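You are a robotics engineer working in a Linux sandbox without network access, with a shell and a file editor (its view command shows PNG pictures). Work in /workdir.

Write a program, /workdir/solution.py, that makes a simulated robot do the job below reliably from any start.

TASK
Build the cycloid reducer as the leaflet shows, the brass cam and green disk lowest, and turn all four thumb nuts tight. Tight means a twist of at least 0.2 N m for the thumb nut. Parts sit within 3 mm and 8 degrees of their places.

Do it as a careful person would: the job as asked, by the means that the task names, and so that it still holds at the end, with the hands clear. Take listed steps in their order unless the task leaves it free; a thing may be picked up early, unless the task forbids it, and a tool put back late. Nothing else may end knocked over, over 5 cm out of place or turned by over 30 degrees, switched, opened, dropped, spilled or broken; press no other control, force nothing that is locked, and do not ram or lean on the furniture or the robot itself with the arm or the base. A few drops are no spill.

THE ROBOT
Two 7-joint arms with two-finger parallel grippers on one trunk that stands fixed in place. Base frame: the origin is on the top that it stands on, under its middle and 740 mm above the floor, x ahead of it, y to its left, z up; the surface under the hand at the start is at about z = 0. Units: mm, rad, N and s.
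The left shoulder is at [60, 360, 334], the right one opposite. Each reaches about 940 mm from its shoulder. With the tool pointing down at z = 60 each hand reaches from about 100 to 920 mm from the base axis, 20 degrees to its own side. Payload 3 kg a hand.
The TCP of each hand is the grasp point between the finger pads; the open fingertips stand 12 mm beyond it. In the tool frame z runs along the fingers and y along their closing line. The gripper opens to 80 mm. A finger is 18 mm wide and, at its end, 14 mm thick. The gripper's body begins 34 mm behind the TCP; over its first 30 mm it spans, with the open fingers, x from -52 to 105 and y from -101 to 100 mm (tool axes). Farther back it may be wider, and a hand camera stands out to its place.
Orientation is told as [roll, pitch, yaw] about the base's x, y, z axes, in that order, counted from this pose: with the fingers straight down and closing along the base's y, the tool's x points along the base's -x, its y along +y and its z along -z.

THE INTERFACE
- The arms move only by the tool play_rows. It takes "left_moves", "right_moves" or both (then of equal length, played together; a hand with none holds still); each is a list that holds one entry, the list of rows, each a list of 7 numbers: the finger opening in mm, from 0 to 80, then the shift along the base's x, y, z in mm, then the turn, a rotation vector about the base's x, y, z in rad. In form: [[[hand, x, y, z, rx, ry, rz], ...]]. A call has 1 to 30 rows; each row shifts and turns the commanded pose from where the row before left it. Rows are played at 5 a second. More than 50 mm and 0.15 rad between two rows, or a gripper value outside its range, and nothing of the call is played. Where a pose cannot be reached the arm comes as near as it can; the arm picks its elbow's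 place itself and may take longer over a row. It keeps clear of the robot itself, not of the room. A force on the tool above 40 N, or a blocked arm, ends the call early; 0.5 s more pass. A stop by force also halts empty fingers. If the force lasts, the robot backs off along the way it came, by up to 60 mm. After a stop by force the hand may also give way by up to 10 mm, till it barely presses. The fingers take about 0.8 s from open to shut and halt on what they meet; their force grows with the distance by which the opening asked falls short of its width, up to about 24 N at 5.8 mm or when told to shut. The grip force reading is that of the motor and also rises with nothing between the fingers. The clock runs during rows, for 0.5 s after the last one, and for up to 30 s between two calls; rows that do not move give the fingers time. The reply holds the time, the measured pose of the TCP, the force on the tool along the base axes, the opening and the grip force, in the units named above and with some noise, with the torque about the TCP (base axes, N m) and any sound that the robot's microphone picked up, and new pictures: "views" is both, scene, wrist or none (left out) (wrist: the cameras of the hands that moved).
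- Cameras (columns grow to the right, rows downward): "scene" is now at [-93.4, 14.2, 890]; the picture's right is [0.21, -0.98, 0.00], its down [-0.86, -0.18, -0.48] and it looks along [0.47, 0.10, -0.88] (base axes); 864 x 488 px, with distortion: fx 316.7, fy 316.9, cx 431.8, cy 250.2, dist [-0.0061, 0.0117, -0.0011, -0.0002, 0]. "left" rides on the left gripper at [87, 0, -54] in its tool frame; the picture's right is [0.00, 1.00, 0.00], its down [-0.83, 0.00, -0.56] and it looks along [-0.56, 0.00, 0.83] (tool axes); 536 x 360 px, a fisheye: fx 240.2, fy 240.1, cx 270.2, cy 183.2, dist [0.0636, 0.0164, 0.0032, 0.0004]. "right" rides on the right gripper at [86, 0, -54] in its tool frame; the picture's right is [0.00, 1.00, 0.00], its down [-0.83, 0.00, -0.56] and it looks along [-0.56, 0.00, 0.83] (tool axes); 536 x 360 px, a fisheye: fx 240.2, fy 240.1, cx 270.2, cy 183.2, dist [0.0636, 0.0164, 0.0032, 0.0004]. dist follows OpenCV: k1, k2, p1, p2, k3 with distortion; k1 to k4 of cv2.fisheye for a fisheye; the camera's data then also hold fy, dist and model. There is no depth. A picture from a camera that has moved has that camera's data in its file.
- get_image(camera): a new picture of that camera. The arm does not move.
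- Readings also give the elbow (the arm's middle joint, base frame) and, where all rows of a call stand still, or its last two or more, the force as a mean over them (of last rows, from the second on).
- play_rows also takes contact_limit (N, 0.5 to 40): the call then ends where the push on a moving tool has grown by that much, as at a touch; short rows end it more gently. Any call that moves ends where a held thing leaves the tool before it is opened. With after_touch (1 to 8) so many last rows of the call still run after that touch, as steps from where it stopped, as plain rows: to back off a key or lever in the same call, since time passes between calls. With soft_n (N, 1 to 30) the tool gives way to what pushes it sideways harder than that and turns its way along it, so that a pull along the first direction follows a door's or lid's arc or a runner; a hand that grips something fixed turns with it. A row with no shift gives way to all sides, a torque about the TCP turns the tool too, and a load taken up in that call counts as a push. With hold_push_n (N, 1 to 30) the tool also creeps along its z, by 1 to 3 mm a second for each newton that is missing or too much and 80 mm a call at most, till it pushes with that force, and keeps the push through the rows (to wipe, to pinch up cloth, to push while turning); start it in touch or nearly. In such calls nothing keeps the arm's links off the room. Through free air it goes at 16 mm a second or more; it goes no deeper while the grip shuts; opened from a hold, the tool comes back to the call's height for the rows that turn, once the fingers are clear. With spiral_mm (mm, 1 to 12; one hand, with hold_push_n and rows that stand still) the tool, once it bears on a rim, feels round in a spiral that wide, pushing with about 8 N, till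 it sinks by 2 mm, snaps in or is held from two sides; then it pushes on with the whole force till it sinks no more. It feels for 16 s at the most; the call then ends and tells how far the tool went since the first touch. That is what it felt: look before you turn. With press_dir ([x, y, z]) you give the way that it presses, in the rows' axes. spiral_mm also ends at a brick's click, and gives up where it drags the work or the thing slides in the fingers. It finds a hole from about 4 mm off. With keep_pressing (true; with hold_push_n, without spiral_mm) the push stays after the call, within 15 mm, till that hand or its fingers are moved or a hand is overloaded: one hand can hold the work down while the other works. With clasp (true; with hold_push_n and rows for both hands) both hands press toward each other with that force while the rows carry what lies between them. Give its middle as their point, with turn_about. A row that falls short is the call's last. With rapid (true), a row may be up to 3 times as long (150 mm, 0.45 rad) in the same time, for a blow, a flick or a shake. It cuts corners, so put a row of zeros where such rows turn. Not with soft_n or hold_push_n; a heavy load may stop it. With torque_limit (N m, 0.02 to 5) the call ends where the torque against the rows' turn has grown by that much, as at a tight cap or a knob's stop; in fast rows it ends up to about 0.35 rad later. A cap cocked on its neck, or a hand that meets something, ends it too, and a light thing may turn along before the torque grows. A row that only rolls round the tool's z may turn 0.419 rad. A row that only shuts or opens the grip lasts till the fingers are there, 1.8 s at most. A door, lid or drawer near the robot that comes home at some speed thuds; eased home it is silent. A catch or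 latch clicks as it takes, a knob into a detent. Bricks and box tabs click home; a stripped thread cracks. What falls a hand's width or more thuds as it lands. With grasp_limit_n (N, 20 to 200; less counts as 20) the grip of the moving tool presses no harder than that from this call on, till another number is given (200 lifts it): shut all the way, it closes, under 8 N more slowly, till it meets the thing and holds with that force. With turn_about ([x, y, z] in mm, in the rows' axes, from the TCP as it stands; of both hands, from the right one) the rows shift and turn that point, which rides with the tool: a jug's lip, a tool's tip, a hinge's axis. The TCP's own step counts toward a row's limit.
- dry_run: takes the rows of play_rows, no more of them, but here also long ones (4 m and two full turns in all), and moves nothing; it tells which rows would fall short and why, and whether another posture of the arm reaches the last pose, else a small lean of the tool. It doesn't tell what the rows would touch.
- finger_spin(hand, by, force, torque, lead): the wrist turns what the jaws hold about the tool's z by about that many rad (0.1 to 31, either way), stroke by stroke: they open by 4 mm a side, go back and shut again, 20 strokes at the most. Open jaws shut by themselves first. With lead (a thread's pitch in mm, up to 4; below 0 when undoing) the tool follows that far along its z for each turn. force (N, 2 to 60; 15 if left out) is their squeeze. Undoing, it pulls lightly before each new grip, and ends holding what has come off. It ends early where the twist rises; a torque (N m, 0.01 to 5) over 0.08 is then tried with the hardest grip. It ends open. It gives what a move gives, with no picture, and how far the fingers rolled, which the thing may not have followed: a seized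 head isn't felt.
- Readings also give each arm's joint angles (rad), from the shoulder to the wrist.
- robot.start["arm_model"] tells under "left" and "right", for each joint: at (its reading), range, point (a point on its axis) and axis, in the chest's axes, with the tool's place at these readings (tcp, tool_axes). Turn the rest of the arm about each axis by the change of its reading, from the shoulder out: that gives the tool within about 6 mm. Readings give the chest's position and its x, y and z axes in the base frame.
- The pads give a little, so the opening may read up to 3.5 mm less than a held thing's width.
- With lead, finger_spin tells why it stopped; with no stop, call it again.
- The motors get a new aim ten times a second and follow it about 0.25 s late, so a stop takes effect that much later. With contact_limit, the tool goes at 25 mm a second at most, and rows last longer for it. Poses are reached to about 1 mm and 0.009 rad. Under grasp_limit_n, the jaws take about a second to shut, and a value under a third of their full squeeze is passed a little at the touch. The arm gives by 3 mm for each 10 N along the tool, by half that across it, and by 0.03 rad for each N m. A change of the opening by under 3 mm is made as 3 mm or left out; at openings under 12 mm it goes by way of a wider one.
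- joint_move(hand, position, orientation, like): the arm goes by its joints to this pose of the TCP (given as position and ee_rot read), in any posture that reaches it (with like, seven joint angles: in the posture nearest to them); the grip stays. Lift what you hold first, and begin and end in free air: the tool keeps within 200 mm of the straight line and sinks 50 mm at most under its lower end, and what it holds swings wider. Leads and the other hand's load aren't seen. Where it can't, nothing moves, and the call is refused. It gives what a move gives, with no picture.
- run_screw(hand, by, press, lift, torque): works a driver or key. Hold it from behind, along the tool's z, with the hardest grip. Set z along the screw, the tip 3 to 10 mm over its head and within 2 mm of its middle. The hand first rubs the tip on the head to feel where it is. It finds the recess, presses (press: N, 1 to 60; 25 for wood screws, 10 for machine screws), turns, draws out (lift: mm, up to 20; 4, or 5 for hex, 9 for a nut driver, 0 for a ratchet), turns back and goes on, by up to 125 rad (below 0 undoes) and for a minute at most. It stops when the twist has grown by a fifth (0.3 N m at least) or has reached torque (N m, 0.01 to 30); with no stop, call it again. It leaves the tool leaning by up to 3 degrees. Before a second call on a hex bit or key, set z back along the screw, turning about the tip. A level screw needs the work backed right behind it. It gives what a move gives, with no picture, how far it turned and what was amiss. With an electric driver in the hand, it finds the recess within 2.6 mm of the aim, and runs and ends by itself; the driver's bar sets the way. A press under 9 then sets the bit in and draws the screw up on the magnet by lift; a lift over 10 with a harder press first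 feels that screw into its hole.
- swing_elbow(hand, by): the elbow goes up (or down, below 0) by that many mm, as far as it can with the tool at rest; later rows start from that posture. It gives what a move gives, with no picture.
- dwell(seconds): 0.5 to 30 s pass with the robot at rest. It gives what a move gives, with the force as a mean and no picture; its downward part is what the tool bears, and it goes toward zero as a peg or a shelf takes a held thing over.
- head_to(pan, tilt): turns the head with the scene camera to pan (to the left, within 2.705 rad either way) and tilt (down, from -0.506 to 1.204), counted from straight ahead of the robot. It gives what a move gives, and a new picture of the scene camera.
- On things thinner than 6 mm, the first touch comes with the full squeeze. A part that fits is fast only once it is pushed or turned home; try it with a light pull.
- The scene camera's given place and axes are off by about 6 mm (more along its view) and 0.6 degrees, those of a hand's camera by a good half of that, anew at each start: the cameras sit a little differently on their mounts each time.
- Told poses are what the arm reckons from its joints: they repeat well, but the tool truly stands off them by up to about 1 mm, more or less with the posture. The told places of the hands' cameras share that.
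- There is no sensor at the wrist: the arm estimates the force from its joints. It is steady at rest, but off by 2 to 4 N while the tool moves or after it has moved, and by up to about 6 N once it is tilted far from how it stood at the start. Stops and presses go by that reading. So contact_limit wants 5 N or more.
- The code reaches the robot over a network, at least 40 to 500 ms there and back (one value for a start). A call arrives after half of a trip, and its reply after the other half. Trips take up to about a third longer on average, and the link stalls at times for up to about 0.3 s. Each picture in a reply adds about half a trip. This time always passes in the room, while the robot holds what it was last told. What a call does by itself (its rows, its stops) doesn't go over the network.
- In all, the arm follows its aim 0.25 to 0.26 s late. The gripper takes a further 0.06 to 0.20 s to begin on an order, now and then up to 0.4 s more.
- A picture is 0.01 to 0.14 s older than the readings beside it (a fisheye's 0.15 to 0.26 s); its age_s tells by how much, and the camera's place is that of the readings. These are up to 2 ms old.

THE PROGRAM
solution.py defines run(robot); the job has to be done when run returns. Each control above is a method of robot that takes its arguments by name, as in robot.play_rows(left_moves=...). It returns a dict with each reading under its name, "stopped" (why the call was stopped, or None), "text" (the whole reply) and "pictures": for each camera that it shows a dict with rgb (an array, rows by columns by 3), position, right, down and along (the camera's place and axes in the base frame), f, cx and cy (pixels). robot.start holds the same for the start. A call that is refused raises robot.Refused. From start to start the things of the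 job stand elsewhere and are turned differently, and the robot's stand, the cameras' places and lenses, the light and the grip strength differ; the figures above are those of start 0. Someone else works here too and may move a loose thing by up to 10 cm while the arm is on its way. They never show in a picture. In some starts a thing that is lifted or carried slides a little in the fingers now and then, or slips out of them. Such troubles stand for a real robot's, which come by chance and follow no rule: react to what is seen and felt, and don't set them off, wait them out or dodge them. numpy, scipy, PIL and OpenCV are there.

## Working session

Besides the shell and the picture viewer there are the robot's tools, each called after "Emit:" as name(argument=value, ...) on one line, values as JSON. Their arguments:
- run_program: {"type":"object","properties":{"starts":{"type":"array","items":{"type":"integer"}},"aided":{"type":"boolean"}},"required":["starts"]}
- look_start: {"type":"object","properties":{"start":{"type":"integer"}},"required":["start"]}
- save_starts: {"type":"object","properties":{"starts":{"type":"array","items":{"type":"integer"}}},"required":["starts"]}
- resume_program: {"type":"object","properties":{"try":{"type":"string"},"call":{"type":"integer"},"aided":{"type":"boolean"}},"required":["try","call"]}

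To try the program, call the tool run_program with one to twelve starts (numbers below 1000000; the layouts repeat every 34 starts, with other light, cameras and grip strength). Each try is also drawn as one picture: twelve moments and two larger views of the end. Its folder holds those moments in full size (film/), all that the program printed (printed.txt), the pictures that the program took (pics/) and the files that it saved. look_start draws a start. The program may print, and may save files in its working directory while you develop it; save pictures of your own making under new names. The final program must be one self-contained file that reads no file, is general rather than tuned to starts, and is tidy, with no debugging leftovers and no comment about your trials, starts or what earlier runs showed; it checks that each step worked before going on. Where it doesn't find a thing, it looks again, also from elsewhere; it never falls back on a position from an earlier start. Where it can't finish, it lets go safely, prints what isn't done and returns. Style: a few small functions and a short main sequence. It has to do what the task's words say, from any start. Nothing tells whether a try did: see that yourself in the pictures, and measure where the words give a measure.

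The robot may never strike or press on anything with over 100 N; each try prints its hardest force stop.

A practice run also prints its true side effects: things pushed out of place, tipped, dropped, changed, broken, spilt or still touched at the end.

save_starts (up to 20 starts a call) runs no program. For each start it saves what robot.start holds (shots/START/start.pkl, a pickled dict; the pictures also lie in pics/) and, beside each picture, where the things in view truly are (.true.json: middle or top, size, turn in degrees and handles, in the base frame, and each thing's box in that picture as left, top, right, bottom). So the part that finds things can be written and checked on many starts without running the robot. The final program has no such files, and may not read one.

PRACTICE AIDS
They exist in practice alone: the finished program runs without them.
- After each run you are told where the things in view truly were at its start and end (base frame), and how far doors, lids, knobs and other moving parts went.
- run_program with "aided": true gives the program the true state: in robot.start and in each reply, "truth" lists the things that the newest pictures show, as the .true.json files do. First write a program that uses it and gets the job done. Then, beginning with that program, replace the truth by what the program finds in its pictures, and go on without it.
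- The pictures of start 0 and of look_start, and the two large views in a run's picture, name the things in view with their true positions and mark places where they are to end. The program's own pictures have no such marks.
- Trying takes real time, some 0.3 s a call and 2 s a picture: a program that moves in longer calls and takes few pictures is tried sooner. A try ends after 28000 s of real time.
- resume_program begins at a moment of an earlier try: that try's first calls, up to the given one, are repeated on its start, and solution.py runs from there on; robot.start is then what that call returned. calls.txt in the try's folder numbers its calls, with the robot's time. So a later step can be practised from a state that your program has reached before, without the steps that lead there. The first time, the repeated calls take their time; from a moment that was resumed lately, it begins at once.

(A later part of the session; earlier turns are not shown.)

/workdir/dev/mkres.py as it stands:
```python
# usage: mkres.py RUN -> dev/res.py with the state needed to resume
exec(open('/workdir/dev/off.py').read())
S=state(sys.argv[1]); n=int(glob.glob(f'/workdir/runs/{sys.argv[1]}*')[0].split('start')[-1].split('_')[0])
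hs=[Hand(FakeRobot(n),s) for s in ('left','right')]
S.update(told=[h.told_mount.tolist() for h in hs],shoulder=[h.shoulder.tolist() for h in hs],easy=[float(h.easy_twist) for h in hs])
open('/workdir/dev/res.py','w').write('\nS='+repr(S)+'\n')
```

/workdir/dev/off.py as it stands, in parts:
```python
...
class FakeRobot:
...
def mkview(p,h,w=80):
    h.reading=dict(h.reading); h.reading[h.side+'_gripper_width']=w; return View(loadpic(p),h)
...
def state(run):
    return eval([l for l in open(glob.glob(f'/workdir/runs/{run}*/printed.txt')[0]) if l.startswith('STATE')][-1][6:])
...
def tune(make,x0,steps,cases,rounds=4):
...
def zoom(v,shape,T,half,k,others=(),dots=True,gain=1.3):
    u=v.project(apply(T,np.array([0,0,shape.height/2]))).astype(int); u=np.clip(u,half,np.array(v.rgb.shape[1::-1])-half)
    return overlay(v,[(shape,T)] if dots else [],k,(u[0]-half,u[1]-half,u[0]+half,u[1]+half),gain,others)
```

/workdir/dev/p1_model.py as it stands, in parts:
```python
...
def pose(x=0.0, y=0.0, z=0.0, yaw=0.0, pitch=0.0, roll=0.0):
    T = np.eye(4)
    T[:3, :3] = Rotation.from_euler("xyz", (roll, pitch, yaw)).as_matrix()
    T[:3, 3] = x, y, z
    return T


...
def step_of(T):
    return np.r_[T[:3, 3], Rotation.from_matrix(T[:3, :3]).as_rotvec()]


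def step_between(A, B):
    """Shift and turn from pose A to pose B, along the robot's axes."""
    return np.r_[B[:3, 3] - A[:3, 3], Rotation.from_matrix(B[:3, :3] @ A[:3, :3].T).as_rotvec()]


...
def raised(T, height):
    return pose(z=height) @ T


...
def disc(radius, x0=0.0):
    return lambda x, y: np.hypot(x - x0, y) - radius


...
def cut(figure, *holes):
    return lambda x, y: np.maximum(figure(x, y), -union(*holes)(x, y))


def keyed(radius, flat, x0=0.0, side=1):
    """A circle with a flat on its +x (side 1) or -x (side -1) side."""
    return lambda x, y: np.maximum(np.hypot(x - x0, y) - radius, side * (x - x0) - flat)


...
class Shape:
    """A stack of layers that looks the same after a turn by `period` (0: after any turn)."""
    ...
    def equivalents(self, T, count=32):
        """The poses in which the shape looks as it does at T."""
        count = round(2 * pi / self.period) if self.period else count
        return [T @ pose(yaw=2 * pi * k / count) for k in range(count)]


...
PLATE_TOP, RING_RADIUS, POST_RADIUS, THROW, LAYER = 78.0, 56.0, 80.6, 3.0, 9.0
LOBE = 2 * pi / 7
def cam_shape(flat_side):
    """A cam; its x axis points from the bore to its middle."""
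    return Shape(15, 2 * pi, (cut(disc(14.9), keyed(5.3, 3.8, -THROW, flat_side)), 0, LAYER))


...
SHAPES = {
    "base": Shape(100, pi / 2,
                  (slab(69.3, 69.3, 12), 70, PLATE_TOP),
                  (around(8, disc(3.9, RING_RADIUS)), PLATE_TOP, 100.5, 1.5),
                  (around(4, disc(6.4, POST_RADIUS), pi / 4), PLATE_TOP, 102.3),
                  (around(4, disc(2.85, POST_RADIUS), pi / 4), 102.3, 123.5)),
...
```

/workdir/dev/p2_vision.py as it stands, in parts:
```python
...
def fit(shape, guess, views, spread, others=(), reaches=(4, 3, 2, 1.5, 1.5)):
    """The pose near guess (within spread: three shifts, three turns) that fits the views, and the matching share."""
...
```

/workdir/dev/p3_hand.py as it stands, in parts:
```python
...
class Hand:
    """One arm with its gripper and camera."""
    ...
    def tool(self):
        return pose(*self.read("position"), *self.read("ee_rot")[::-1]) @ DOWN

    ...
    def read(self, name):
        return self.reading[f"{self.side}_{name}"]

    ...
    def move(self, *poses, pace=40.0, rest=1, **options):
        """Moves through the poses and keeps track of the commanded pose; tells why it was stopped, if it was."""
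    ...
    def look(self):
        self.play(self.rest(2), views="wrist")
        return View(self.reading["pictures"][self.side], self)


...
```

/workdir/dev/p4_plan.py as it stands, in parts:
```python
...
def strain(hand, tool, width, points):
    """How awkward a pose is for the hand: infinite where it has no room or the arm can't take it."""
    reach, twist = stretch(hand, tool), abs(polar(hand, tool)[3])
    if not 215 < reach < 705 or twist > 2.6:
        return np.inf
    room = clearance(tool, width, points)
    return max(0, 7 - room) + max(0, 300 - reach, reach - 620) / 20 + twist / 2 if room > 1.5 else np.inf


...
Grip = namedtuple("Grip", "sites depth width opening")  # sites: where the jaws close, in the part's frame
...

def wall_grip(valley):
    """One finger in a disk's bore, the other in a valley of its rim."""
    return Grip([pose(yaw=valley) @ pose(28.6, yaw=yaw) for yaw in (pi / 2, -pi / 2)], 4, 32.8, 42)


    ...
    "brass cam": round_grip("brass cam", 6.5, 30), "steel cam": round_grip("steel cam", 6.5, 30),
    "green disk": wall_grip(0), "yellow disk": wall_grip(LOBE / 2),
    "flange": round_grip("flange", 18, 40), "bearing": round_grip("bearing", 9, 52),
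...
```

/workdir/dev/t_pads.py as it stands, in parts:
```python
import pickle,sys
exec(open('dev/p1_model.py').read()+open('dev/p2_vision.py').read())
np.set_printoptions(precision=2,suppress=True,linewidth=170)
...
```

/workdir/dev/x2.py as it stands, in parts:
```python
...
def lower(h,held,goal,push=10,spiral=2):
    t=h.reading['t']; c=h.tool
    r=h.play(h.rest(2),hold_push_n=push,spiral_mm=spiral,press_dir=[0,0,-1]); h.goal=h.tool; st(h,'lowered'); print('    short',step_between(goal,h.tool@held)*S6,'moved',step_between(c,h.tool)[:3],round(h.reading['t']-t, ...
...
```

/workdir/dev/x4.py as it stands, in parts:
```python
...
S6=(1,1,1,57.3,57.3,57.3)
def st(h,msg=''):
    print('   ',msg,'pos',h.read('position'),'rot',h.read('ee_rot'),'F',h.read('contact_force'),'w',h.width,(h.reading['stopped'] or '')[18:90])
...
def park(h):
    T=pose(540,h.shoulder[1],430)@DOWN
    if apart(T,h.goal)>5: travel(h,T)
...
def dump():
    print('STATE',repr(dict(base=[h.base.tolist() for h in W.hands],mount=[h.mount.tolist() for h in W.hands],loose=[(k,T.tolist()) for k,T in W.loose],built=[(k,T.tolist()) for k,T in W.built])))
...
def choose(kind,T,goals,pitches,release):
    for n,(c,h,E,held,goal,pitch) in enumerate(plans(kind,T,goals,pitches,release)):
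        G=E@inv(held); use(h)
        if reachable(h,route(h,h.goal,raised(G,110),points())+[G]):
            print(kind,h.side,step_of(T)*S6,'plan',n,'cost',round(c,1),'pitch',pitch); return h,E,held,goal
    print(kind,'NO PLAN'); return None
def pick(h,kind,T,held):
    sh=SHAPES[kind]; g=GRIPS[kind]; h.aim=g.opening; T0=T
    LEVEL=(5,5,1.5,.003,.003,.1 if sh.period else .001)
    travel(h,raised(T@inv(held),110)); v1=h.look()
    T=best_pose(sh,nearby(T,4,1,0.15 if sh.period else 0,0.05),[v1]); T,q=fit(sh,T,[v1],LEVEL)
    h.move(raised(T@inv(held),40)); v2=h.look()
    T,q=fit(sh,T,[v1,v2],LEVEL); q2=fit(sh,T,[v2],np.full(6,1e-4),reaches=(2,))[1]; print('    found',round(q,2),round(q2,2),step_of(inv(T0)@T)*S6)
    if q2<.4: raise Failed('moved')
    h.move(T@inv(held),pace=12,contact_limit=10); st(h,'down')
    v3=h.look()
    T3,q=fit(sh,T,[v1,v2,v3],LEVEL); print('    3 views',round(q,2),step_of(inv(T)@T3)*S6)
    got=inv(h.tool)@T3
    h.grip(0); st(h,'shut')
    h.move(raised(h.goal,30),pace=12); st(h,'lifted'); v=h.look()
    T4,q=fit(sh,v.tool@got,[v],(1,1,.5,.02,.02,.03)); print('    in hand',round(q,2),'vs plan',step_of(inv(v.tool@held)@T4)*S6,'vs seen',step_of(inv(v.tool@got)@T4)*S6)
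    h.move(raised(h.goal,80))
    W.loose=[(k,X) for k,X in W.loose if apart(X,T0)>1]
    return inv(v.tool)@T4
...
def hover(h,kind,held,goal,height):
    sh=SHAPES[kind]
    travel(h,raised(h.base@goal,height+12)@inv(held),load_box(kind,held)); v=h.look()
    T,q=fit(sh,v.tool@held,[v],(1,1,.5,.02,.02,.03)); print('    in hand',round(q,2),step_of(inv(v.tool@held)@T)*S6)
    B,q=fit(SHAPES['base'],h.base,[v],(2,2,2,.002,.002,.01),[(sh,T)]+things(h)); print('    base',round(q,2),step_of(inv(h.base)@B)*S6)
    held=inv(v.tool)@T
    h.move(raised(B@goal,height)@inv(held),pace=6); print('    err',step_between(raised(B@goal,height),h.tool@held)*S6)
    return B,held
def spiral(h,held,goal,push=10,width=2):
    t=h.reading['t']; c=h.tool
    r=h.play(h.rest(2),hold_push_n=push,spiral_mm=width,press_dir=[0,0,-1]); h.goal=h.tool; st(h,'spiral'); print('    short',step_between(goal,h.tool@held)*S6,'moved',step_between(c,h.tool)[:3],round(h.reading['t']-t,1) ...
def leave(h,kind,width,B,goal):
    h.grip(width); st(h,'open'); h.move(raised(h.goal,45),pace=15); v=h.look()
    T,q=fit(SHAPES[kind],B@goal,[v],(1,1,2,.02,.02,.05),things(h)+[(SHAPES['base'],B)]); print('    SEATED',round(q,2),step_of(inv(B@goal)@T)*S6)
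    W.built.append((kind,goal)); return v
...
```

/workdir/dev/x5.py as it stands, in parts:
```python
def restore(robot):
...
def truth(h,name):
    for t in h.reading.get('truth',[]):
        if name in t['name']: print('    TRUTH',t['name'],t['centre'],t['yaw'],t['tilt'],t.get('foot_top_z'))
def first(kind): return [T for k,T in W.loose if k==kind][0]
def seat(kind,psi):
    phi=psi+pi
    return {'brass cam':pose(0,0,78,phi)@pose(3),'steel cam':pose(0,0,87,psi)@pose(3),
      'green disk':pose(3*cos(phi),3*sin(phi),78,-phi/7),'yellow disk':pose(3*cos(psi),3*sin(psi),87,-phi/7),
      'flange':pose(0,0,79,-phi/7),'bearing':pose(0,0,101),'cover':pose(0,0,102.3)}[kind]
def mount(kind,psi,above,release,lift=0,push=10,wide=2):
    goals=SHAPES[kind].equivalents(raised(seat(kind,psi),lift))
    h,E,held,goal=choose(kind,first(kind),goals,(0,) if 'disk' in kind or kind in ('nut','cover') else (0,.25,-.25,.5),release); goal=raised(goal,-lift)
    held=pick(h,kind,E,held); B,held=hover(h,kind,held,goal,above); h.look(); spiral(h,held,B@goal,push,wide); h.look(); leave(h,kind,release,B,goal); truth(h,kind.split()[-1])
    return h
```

Emit:
resume_program(try="017_start0", call=175, aided=true)

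```text
start 0: the program crashed; ended at 406 s after 21 calls; force stops 1, the hardest at 40 N; side effects: none; picture: runs/019_start0/film.png
truly, at the start (base frame, mm): ring roller middle [474.0, -75.0, 11.0], turned -143.0 degrees; ring roller middle [381.0, 250.0, 11.0], turned 65.0 degrees; ring roller middle [483.0, -258.0, 11.0], turned 158.0 degrees; ring roller middle [174.0, -188.0, 11.0], turned 86.0 degrees; ring roller middle [186.0, 186.0, 11.0], turned -83.0 degrees; ring roller middle [138.0, 151.0, 11.0], turned 52.0 degrees; ring roller middle [202.0, 67.0, 11.0], turned -37.0 degrees; ring roller middle [514.0, 67.0, 11.0], turned 7.0 degrees; brass cam middle [202.0, 590.0, 5.0], turned 43.0 degrees; lobed disk middle [354.0, 548.0, 4.0], turned -170.0 degrees; steel cam middle [478.0, 193.0, 5.0], turned 58.0 degrees; lobed disk middle [247.0, 388.0, 4.0], turned -9.0 degrees; output flange middle [418.0, 49.0, 25.0], turned 168.0 degrees; ball bearing middle [91.0, -165.0, 6.0], turned -36.0 degrees; spider cover middle [419.0, 356.0, 4.0], turned -168.0 degrees; thumb nut middle [262.0, -329.0, 6.0], turned -37.0 degrees
truly, at the end (base frame, mm): ring roller middle [310.0, 94.0, 89.0], turned -132.0 degrees; ring roller middle [366.0, 150.0, 89.0], turned -2.0 degrees; ring roller middle [310.0, 206.0, 89.0], turned -167.0 degrees; ring roller middle [349.0, 111.0, 89.0], turned 164.0 degrees; ring roller middle [254.0, 150.0, 89.0], turned -93.0 degrees; ring roller middle [350.0, 189.0, 89.0], turned 62.0 degrees; ring roller middle [270.0, 111.0, 89.0], turned -59.0 degrees; ring roller middle [270.0, 190.0, 89.0], turned -37.0 degrees; brass cam middle [310.0, 147.0, 83.0], turned -82.0 degrees; lobed disk middle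 [354.0, 548.0, 4.0], turned -170.0 degrees; steel cam middle [478.0, 193.0, 5.0], turned 58.0 degrees; lobed disk middle [247.0, 388.0, 4.0], turned -9.0 degrees; output flange middle [418.0, 49.0, 25.0], turned 168.0 degrees; ball bearing middle [91.0, -165.0, 6.0], turned -36.0 degrees; spider cover middle [419.0, 356.0, 4.0], turned -168.0 degrees; thumb nut middle [262.0, -329.0, 6.0], turned -37.0 degrees
brass cam left [202. 590.   0.   0.   0.  43.] plan 0 cost 7.7 pitch 0.5
    found 0.95 0.94 [ 0.08 -0.03 -2.97 -0.    0.02 -1.75]
    down pos [202.0, 589.9, 15.2] rot [-0.002, 0.496, 0.718] F [1.1, -2.4, -0.4] w 43.5 left hand): the force on the tool passed its limit at 40 N (the readings
    3 views 0.89 [ 0.06 -0.16  0.72 -0.    0.04 -2.26]
    shut pos [202.1, 590.0, 15.3] rot [-0.002, 0.494, 0.718] F [1.1, -2.4, -0.5] w 29.6 
    lifted pos [201.9, 589.8, 44.7] rot [-0.002, 0.496, 0.718] F [1.0, 0.0, -1.4] w 29.6 
    in hand 0.91 vs plan [ 0.88  0.08 -0.35  0.06  0.74 -1.98] vs seen [ 0.23  0.18 -0.05 -0.04  0.34  0.22]
    in hand 0.93 [ 0.02 -0.26  0.1  -0.26 -0.82 -0.16]
    base 0.84 [ 0.17  0.17  0.09 -0.05 -0.05 -0.05]
    err [ 0.25 -0.43  0.43  0.34 -0.22  0.19]
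    spiral pos [310.7, 148.2, 93.4] rot [0.005, 0.497, -1.583] F [-2.8, 1.0, 11.3] w 29.2 
    short [-0.03  1.91 -2.17 -0.19  0.01 -3.05] moved [ -0.2   2.5 -22.7] 19.7 s
    open pos [310.6, 148.2, 93.4] rot [0.005, 0.497, -1.583] F [-0.2, -1.5, 0.1] w 40.1 
    SEATED 0.9 [ 0.17  0.45 -1.98  0.12  0.12  1.13]
    TRUTH brass cam [310.0, 147.0, 83.0] -82.0 0 [78.0, 87.0]
    TRUTH steel cam [478.0, 193.0, 5.0] 58.0 0 [0.0, 9.0]
green disk NO PLAN
Traceback (most recent call last):
  File "solution.py", line 732, in run
    h=mount('green disk',psi,25,38,12.5)
  File "solution.py", line 726, in mount
    h,E,held,goal=choose(kind,first(kind),goals,(0,) if 'disk' in kind or kind in ('nut','cover') else (0,.25,-.25,.5),release); goal=raised(goal,-lift)
    ^^^^^^^^^^^^^
TypeError: cannot unpack non-iterable NoneType object
```

```bash
cd /workdir; cat dev/sheet.py; ls runs/019_start0/pics/*.png; cat runs/019_start0/calls.txt | tail -n 24 | tr '\n' ';'; python3 dev/sheet.py 019 0 999 3 1.2
```

```text
import cv2,glob,sys,numpy as np
# sheet.py run first last cols [scale] [x0 y0 x1 y1]
fs=sorted(glob.glob(f'runs/{sys.argv[1]}*/pics/*.png')); fs=[f for f in fs if 'scene' not in f]
a,b,c=map(int,sys.argv[2:5]); fs=fs[a:b or None]; k=float(sys.argv[5]) if len(sys.argv)>5 else 1
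box=list(map(int,sys.argv[6:10])) or [0,0,536,360]
ims=[cv2.resize(np.clip(cv2.imread(f)[box[1]:box[3],box[0]:box[2]]*1.3,0,255).astype('uint8'),None,fx=k,fy=k,interpolation=cv2.INTER_CUBIC) for f in fs]
for i,f in zip(ims,fs): cv2.putText(i,f.split('/')[-1][:-4],(5,15),0,.5,(0,255,255),1)
while len(ims)%c: ims.append(ims[0]*0)
cv2.imwrite('pics/a.png',np.vstack([np.hstack(ims[i:i+c]) for i in range(0,len(ims),c)]))
runs/019_start0/pics/215_left.png
runs/019_start0/pics/217_left.png
runs/019_start0/pics/219_left.png
runs/019_start0/pics/223_left.png
runs/019_start0/pics/227_left.png
runs/019_start0/pics/229_left.png
runs/019_start0/pics/232_left.png
runs/019_start0/pics/235_left.png
173 345.9 s play_rows;174 346.9 s play_rows;175 351.8 s play_rows;176 352.5 s dry_run;177 357.7 s play_rows;178 359.4 s play_rows;179 360.6 s play_rows;180 361.6 s play_rows;181 364.2 s play_rows;182 365.2 s play_rows;183 366.8 s play_rows;184 368.1 s play_rows;185 369.1 s play_rows;186 370.5 s play_rows;187 377.1 s play_rows;188 377.9 s play_rows;189 378.9 s play_rows;190 380.5 s play_rows;191 381.4 s play_rows;192 401.1 s play_rows;193 402.0 s play_rows;194 404.1 s play_rows;195 405.4 s play_rows;196 406.4 s play_rows;
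```

View /workdir/pics/a.png

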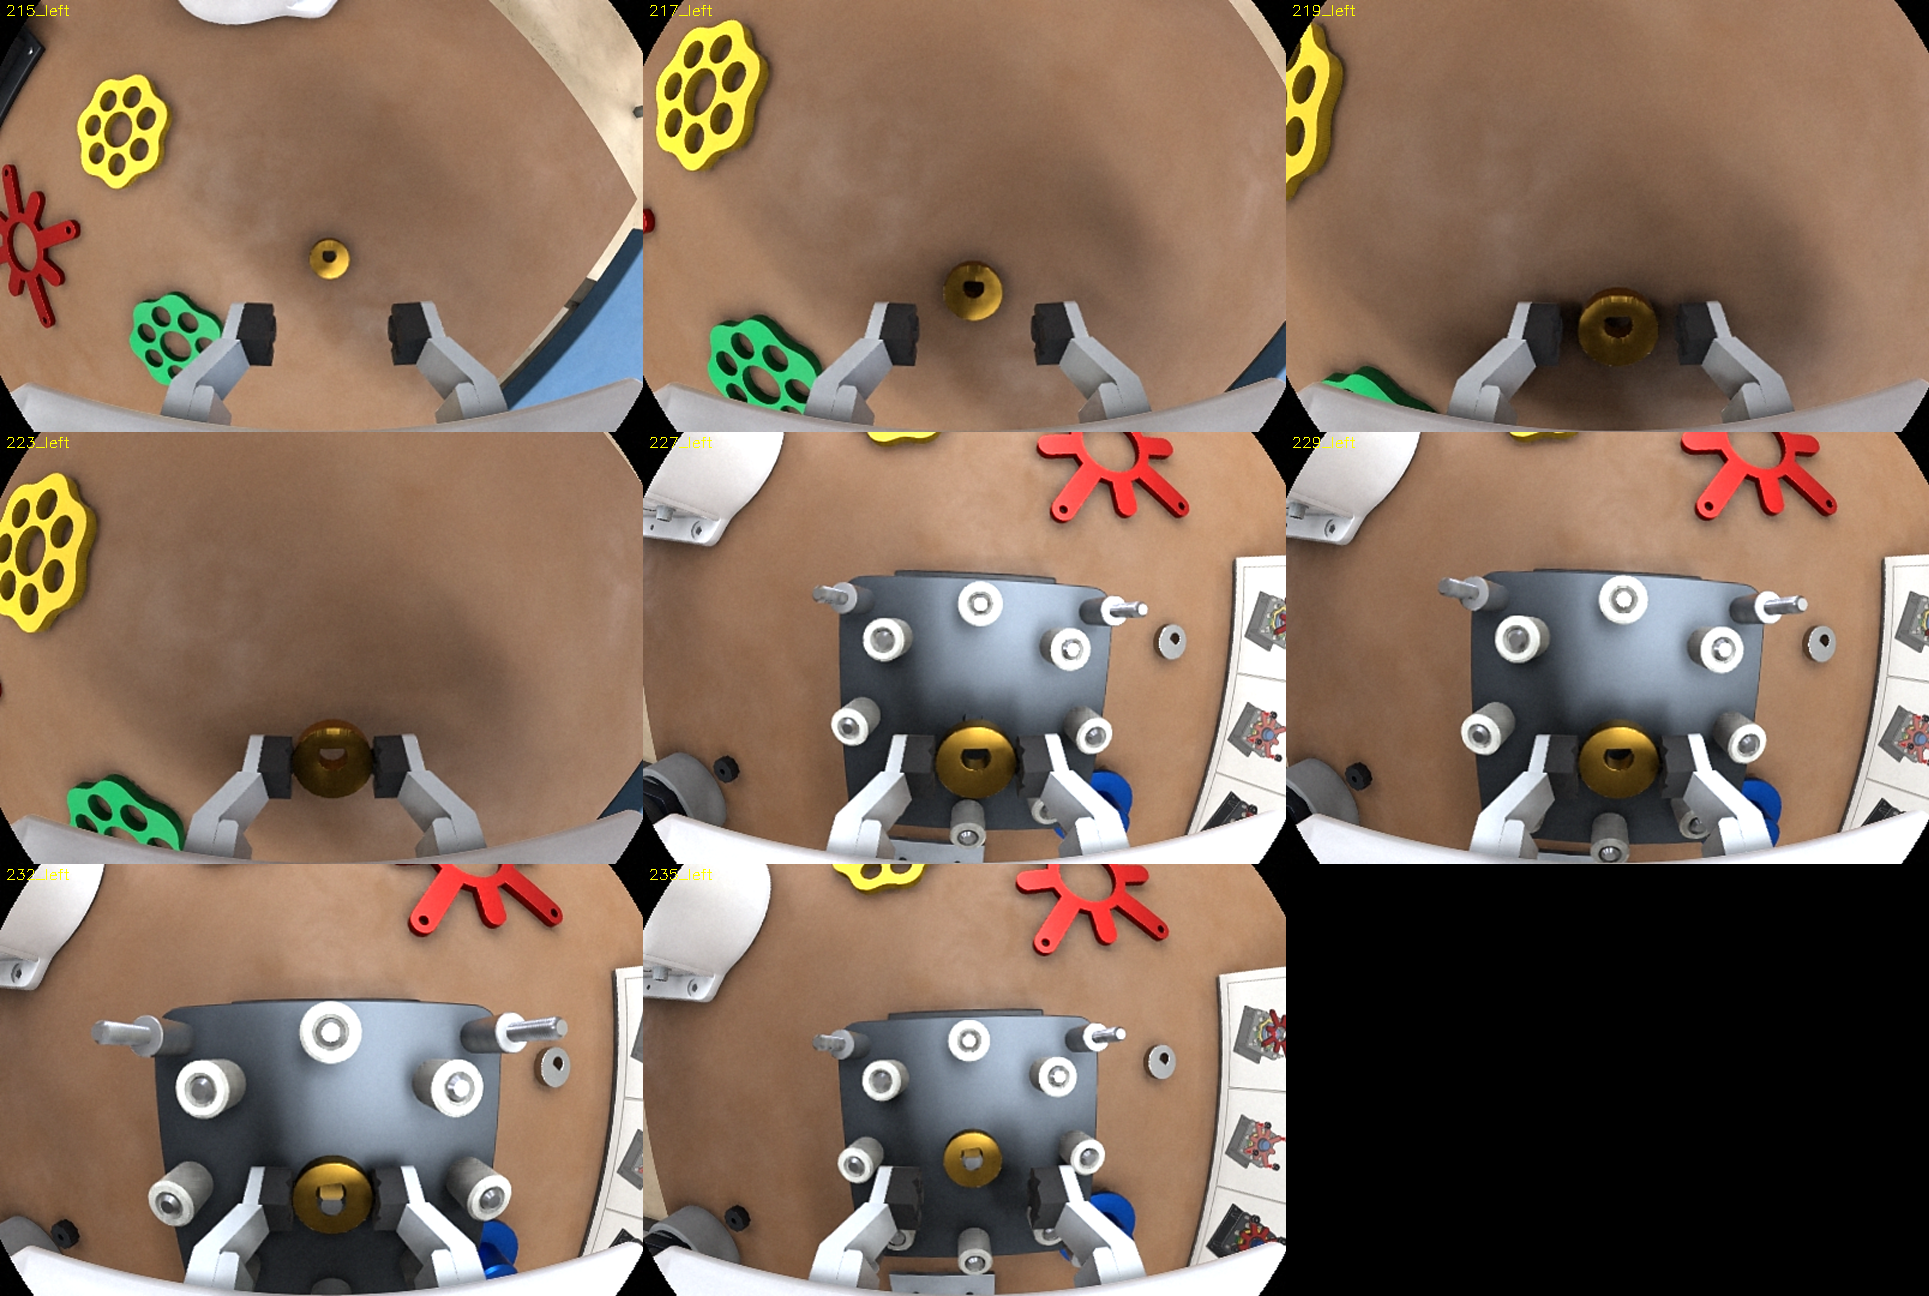

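```bash
cd /workdir; cat > dev/t_cam.py <<'E'
exec(open('/workdir/dev/off.py').read())
S=state('017')
h=Hand(FakeRobot(0),'left'); h.mount=np.array(S['mount'][0]); B=np.array(S['base'][0])
oth=[(SHAPES['roller'],B@np.array(T)) for k,T in S['built']]
V=lambda n,w:mkview(f'runs/019_start0/pics/{n}_left.png',h,w)
T0=pose(202,590,0,np.radians(43)); sp=(1,1,.1,.001,.001,.1)
cases=[(V(217,43),T0,sp,()),(V(219,43),T0,sp,())]
for n,w in ((232,29.3),(235,40)):
    v=V(n,w); Bv=fit(SHAPES['base'],B,[v],(2,2,2,.002,.002,.01),oth)[0]
    cases.append((v,Bv@pose(0,0,78,np.radians(-82))@pose(3),sp,[(SHAPES['shaft'],Bv@pose(0,0,78,np.radians(98)))]))
mk=lambda R,r,f,c,d:Shape(15,2*pi,(cut(disc(R),keyed(r,f,-3,-1)),0,9,c,d))
x,Ts=tune(mk,(14.9,5.2,3.4,.5,.5),(.2,.2,.2,.15,.15),cases)
for c,T in zip(cases,Ts): print(step_of(inv(c[1])@T)*(1,1,1,57,57,57))
cv2.imwrite('pics/a.png',np.vstack([np.hstack([zoom(c[0],mk(*map(float,x)),T,40,6,c[3],dots=d,gain=1.8) for c,T in zip(cases,Ts)]) for d in (0,1)]))
E
python3 dev/t_cam.py
```

```text
[14.9  5.2  3.4  0.2  0.4] 1.487
[14.74  5.2   3.56  0.08  0.34] 1.556
[14.69  5.2   3.56  0.04  0.45] 1.578
[14.66  5.23  3.5   0.02  0.47] 1.59
[-0.91 -0.29 -0.08  0.    0.01 -5.68]
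[-0.59 -0.23 -0.11  0.    0.01 -0.1 ]
[-0.51  0.14 -0.1   0.    0.    0.29]
[-0.43  0.1  -0.05  0.   -0.   -0.1 ]
```

View /workdir/pics/a.png

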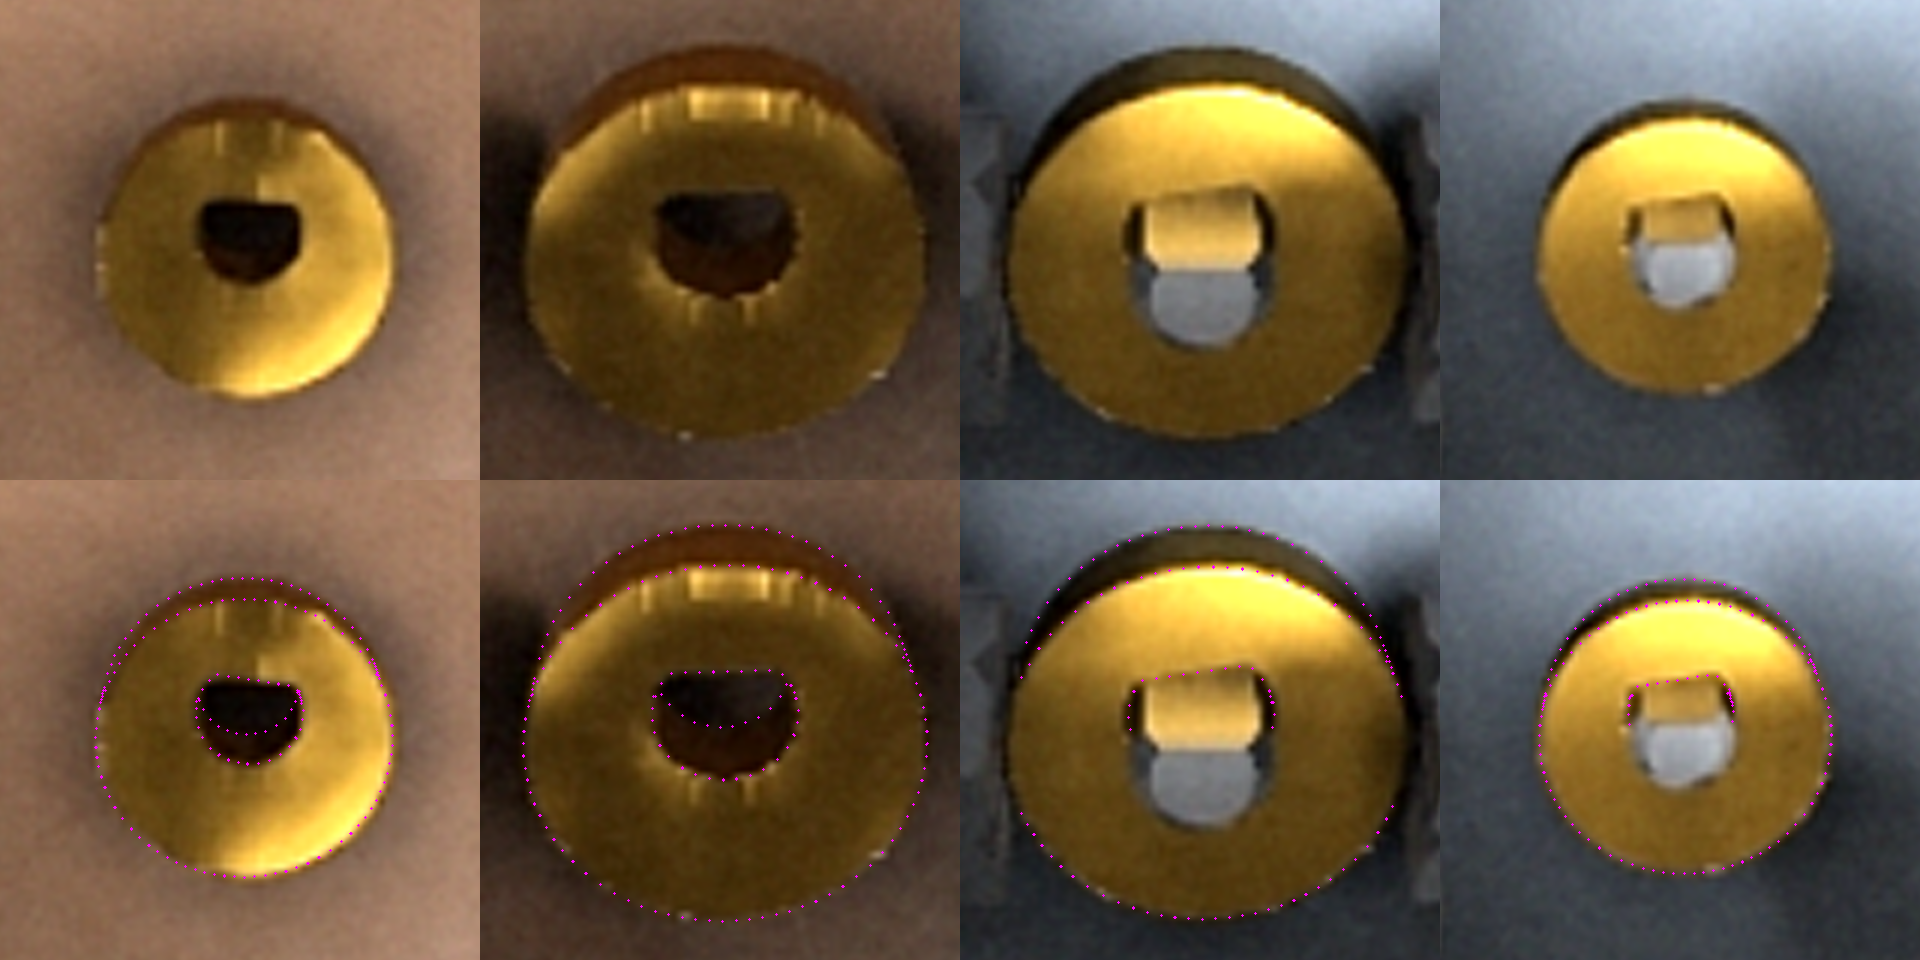

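```bash
cd /workdir
python3 - <<'E'
import re
p='dev/p1_model.py'; s=open(p).read()
s=s.replace("cut(disc(14.9), keyed(5.3, 3.8, -THROW, flat_side))","cut(disc(14.7), keyed(5.25, 3.5, -THROW, flat_side))")
open(p,'w').write(s)
p='dev/p4_plan.py'; s=open(p).read()
s=s.replace('''def wall_grip(valley):
    """One finger in a disk's bore, the other in a valley of its rim."""
    return Grip([pose(yaw=valley) @ pose(28.6, yaw=yaw) for yaw in (pi / 2, -pi / 2)], 4, 32.8, 42)''','''def wall_grip(lobe):
    """One finger in a disk's bore, the other on a lobe of its rim."""
    return Grip([pose(yaw=lobe) @ pose(30.6, yaw=yaw) for yaw in (pi / 2, -pi / 2)], 4, 36.8, 46)''')
s=s.replace('"green disk": wall_grip(0), "yellow disk": wall_grip(LOBE / 2)','"green disk": wall_grip(LOBE / 2), "yellow disk": wall_grip(0)')
s=s.replace("if room > 1.5 else","if room > 1.0 else")
open(p,'w').write(s)
p='dev/x4.py'; s=open(p).read()
s=s.replace("LEVEL=(5,5,1.5,.003,.003,.1 if sh.period else .001)","LEVEL=(5,5,.05,.001,.001,.1 if sh.period else .001)")
open(p,'w').write(s)
p='dev/x5.py'; s=open(p).read()
s=s[:s.index("def mount(")]+'''def lower(h,held,goal,push=10,wide=2):
    r=h.move(goal@inv(held),pace=4,contact_limit=8); st(h,'lowered'); short=step_between(goal,h.tool@held); print('    short',short*S6)
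    if short[2]>2.5: h.look(); spiral(h,held,goal,push,wide)
def mount(kind,psi,above,release,lift=0,push=10,wide=2,goal=None):
    goals=SHAPES[kind].equivalents(raised(seat(kind,psi) if goal is None else goal,lift))
    h,E,held,goal=choose(kind,first(kind),goals,(0,) if 'disk' in kind or kind in ('nut','cover') else (0,.25,-.25,.5),release); goal=raised(goal,-lift)
    held=pick(h,kind,E,held); B,held=hover(h,kind,held,goal,above); h.look(); lower(h,held,raised(B@goal,lift),push,wide); h.look(); leave(h,kind,release,B,goal); truth(h,kind.split()[-1])
    return h
'''
open(p,'w').write(s)
E
cat > dev/x5m.py <<'E'
def run(robot):
    L,R=restore(robot); psi=pi/2
    try:
        h=mount('brass cam',psi,20,40)
        h=mount('green disk',psi,25,42,12.5)
        h=mount('steel cam',psi,14,38)
        h=mount('yellow disk',psi,16,42,3.5)
        h=mount('flange',psi,24,52)
        h=mount('bearing',psi,31,62)
        h=mount('cover',psi,29,26)
        park(h)
    finally: dump()
    print('end')
E
dev/build.sh dev/x4.py dev/res.py dev/x5.py dev/x5m.py
```

```text
(no output)
```

Emit:
resume_program(try="017_start0", call=175, aided=true)

```text
start 0: the program crashed; ended at 482 s after 67 calls; force stops 0; side effects: none; picture: runs/020_start0/film.png
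truly, at the start (base frame, mm): ring roller middle [474.0, -75.0, 11.0], turned -143.0 degrees; ring roller middle [381.0, 250.0, 11.0], turned 65.0 degrees; ring roller middle [483.0, -258.0, 11.0], turned 158.0 degrees; ring roller middle [174.0, -188.0, 11.0], turned 86.0 degrees; ring roller middle [186.0, 186.0, 11.0], turned -83.0 degrees; ring roller middle [138.0, 151.0, 11.0], turned 52.0 degrees; ring roller middle [202.0, 67.0, 11.0], turned -37.0 degrees; ring roller middle [514.0, 67.0, 11.0], turned 7.0 degrees; brass cam middle [202.0, 590.0, 5.0], turned 43.0 degrees; lobed disk middle [354.0, 548.0, 4.0], turned -170.0 degrees; steel cam middle [478.0, 193.0, 5.0], turned 58.0 degrees; lobed disk middle [247.0, 388.0, 4.0], turned -9.0 degrees; output flange middle [418.0, 49.0, 25.0], turned 168.0 degrees; ball bearing middle [91.0, -165.0, 6.0], turned -36.0 degrees; spider cover middle [419.0, 356.0, 4.0], turned -168.0 degrees; thumb nut middle [262.0, -329.0, 6.0], turned -37.0 degrees
truly, at the end (base frame, mm): ring roller middle [310.0, 94.0, 89.0], turned -132.0 degrees; ring roller middle [366.0, 150.0, 89.0], turned -2.0 degrees; ring roller middle [310.0, 206.0, 89.0], turned -167.0 degrees; ring roller middle [350.0, 110.0, 89.0], turned 164.0 degrees; ring roller middle [254.0, 150.0, 89.0], turned -93.0 degrees; ring roller middle [350.0, 189.0, 89.0], turned 62.0 degrees; ring roller middle [270.0, 111.0, 89.0], turned -59.0 degrees; ring roller middle [270.0, 190.0, 89.0], turned -37.0 degrees; brass cam middle [310.0, 147.0, 83.0], turned -88.0 degrees; lobed disk middle [309.0, 146.0, 82.0], turned 64.0 degrees; steel cam middle [310.0, 159.0, 97.0], turned 91.0 degrees; lobed disk middle [247.0, 388.0, 4.0], turned -9.0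 degrees; output flange middle [418.0, 49.0, 25.0], turned 168.0 degrees; ball bearing middle [91.0, -165.0, 6.0], turned -36.0 degrees; spider cover middle [419.0, 356.0, 4.0], turned -168.0 degrees; thumb nut middle [262.0, -329.0, 6.0], turned -37.0 degrees
[[1.0, 4.440892098500626e-16, 0.0, -1.2434497875801753e-14], [-4.440892098500626e-16, 1.0, 0.0, -56.0], [0.0, 0.0, 1.0, 78.0], [0.0, 0.0, 0.0, 1.0]]), ('roller', [[-1.0, -1.2246467991473532e-16, 0.0, 56.0], [1.2246467991473532e-16, -1.0, 0.0, 0.0], [0.0, 0.0, 1.0, 78.0], [0.0, 0.0, 0.0, 1.0]]), ('roller', [[1.0, 4.440892098500626e-16, 0.0, 1.2434497875801753e-14], [-4.440892098500626e-16, 1.0, 0.0, 56.0], [0.0, 0.0, 1.0, 78.0], [0.0, 0.0, 0.0, 1.0]]), ('roller', [[0.7071067811865475, 0.7071067811865477, 0.0, 39.597979746446654], [-0.7071067811865477, 0.7071067811865475, 0.0, -39.59797974644667], [0.0, 0.0, 1.0, 78.0], [0.0, 0.0, 0.0, 1.0]]), ('roller', [[1.0, 2.4492935982947064e-16, 0.0, -56.0], [-2.4492935982947064e-16, 1.0, 0.0, 6.858022075225178e-15], [0.0, 0.0, 1.0, 78.0], [0.0, 0.0, 0.0, 1.0]]), ('roller', [[0.7071067811865475, -0.7071067811865476, 0.0, 39.597979746446654], [0.7071067811865476, 0.7071067811865475, 0.0, 39.59797974644666], [0.0, 0.0, 1.0, 78.0], [0.0, 0.0, 0.0, 1.0]]), ('roller', [[0.7071067811865476, -0.7071067811865474, 0.0, -39.597979746446654], [0.7071067811865474, 0.7071067811865476, 0.0, -39.597979746446654], [0.0, 0.0, 1.0, 78.0], [0.0, 0.0, 0.0, 1.0]]), ('roller', [[0.7071067811865474, 0.7071067811865478, 0.0, -39.597979746446654], [-0.7071067811865478, 0.7071067811865474, 0.0, 39.59797974644667], [0.0, 0.0, 1.0, 78.0], [0.0, 0.0, 0.0, 1.0]]), ('brass cam', [[-2.220446049250313e-16, 1.0, 0.0, -6.661338147750939e-16], [-1.0, -2.220446049250313e-16, 0.0, -3.0], [0.0, 0.0, 1.0, 78.0], [0.0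, 0.0, 0.0, 1.0]]), ('green disk', [[-3.3186894986438307e-16, 1.0, 0.0, -5.51091059616309e-16], [-1.0, -3.30821424851266e-16, 0.0, -3.0], [0.0, 0.0, 0.9999999999999999, 78.0], [0.0, 0.0, 0.0, 1.0]]), ('steel cam', [[2.220446049250313e-16, -1.0, 0.0, 6.661338147750939e-16], [1.0, 2.220446049250313e-16, 0.0, 3.0], [0.0, 0.0, 1.0, 87.0], [0.0, 0.0, 0.0, 1.0]])]}
Traceback (most recent call last):
  File "solution.py", line 738, in run
    h=mount('yellow disk',psi,16,42,3.5)
  File "solution.py", line 729, in mount
    h,E,held,goal=choose(kind,first(kind),goals,(0,) if 'disk' in kind or kind in ('nut','cover') else (0,.25,-.25,.5),release); goal=raised(goal,-lift)
    ^^^^^^^^^^^^^
TypeError: cannot unpack non-iterable NoneType object
```

```bash
cd /workdir; grep -v STATE runs/020_start0/printed.txt | cut -c1-200 | head -n 60; python3 dev/sheet.py 020 8 24 4 1.3 90 80 450 360
```

```text
brass cam left [202. 590.   0.   0.   0.  43.] plan 0 cost 7.7 pitch 0.5
    found 0.93 0.92 [-0.76 -0.29 -0.01 -0.    0.   -2.24]
    down pos [202.1, 589.4, 16.8] rot [-0.002, 0.492, 0.709] F [0.2, -1.4, -0.4] w 43.5 
    3 views 0.92 [-0.1   0.15 -0.01  0.   -0.    0.93]
    shut pos [202.1, 589.5, 16.9] rot [-0.002, 0.492, 0.71] F [0.1, -1.5, -0.2] w 29.2 
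    lifted pos [201.6, 589.3, 46.7] rot [-0.001, 0.492, 0.708] F [0.4, -1.9, -1.7] w 29.2 
    in hand 0.91 vs plan [ 0.32 -0.1  -0.07 -0.08  0.58  1.4 ] vs seen [ 0.36 -0.41 -0.5  -0.19  0.13  0.4 ]
    in hand 0.93 [ 0.05 -0.12  0.04 -0.3  -0.65 -0.14]
    base 0.81 [-0.05  0.12 -0.07 -0.01 -0.03 -0.01]
    err [-0.01 -0.32 -0.28 -0.41 -0.04 -0.27]
    lowered pos [310.6, 146.1, 112.5] rot [0.009, 0.494, -1.59] F [-0.3, -1.0, -0.6] w 29.2 left hand): the force on the tool changed by as much as was asked; the c
    short [ 0.09  0.38 17.32 -0.41 -0.04 -0.21]
    spiral pos [310.3, 146.0, 94.6] rot [-0.004, 0.491, -1.597] F [0.6, -2.0, 1.1] w 29.2 left hand): it sank and bears again, or is held from two sides; the comm
    short [-0.41  0.23 -0.58 -0.57  0.62 -0.26] moved [ -0.2   0.  -18. ] 5.5 s
    open pos [310.3, 146.0, 94.5] rot [-0.004, 0.491, -1.597] F [0.4, -2.0, 0.7] w 40.5 
    SEATED 0.92 [-0.1  -0.1  -0.6   0.17 -0.14  0.29]
    TRUTH brass cam [310.0, 147.0, 83.0] -88.0 0 [78.0, 87.0]
    TRUTH steel cam [478.0, 193.0, 5.0] 58.0 0 [0.0, 9.0]
green disk left [ 354.    548.      0.     -0.     -0.   -170.01] plan 0 cost 7.1 pitch 0
    found 0.85 0.82 [-1.09 -0.1  -0.07 -0.02 -0.    0.42]
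    down pos [367.8, 574.2, 16.6] rot [0.002, 0.002, -0.49] F [-0.5, -0.3, -1.0] w 46.2 
    3 views 0.74 [-0.01  0.03 -0.1  -0.02  0.01  0.04]
    shut pos [367.8, 574.1, 16.5] rot [0.004, 0.002, -0.49] F [-0.5, -0.5, -0.9] w 35.4 
    lifted pos [367.8, 574.4, 46.9] rot [0.002, 0.002, -0.49] F [-0.5, -0.8, -1.7] w 35.4 
    in hand 0.7 vs plan [-0.39 -0.18 -0.13 -0.48  0.08  0.81] vs seen [-0.37 -0.39 -0.42 -0.29  0.02  0.85]
    in hand 0.76 [-0.15  0.11  0.18  0.08 -0.02  0.06]
    base 0.71 [-0.32 -0.48 -0.26 -0.04 -0.1   0.06]
    err [-0.19  0.46 -0.34 -0.24  0.03  0.09]
    lowered pos [322.9, 117.2, 108.1] rot [0.007, 0.005, -2.703] F [-0.2, -0.3, 0.9] w 35.4 left hand): the force on the tool changed by as much as was asked; the c
    short [-0.1  -0.    0.82 -0.14  0.08  0.09]
    open pos [323.0, 117.2, 108.2] rot [0.007, 0.005, -2.703] F [0.1, -1.0, 0.6] w 42.5 
    SEATED 0.88 [-0.3  -0.32  0.15 -0.36 -0.   -0.07]
    TRUTH lobed disk [309.0, 146.0, 82.0] 64.0 0 [78.0, 87.0]
    TRUTH lobed disk [247.0, 388.0, 4.0] -9.0 0 [0.0, 9.0]
steel cam right [478. 193.   0.   0.   0.  58.] plan 0 cost 5.3 pitch 0
    found 0.75 0.73 [-0.72  0.75 -0.01 -0.    0.    0.16]
    down pos [477.2, 192.7, 14.2] rot [0.002, 0.006, -0.47] F [-0.5, -1.1, 0.0] w 43.2 
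    3 views 0.76 [ 0.01  0.14 -0.03  0.    0.    0.1 ]
    shut pos [477.1, 192.7, 14.1] rot [0.002, 0.004, -0.47] F [-0.6, -0.9, 0.0] w 29.2 
    lifted pos [476.7, 192.5, 44.4] rot [0.0, 0.006, -0.47] F [-0.8, -0.4, -0.7] w 29.2 
    in hand 0.66 vs plan [-0.05  0.09 -0.06 -0.55  0.06  0.13] vs seen [-0.05 -0.14 -0.33 -0.31 -0.04 -0.09]
    in hand 0.76 [-0.07 -0.4  -0.29  0.07  0.21 -0.07]
    base 0.76 [-0.08 -0.35  0.07 -0.01 -0.04 -0.07]
    err [ 0.34 -0.17 -0.52 -0.18 -0.03 -0.05]
    lowered pos [310.5, 153.2, 109.2] rot [0.002, 0.007, 0.089] F [0.0, -0.1, -0.6] w 29.2 right hand): the force on the tool changed by as much as was asked; the 
    short [ 0.74  0.43  7.68 -0.18 -0.03 -0.05]
    spiral pos [308.8, 155.3, 108.8] rot [0.005, 0.004, 0.072] F [-1.6, 0.4, 6.2] w 29.2 
    short [-0.92  2.58  7.28  0.01 -0.18 -1.03] moved [-1.   2.7 -0.5] 17.2 s
    open pos [309.1, 155.3, 108.9] rot [0.004, 0.004, 0.072] F [0.3, 0.9, 0.5] w 38.1 
    SEATED 0.33 [-0.06 -0.06  0.29 -0.15  0.04  0.03]
    TRUTH brass cam [310.0, 147.0, 83.0] -88.0 0 [78.0, 87.0]
    TRUTH steel cam [310.0, 159.0, 97.0] 91.0 26 [87.0, 108.0]
yellow disk NO PLAN
Traceback (most recent call last):
  File "solution.py", line 738, in run
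    h=mount('yellow disk',psi,16,42,3.5)
```

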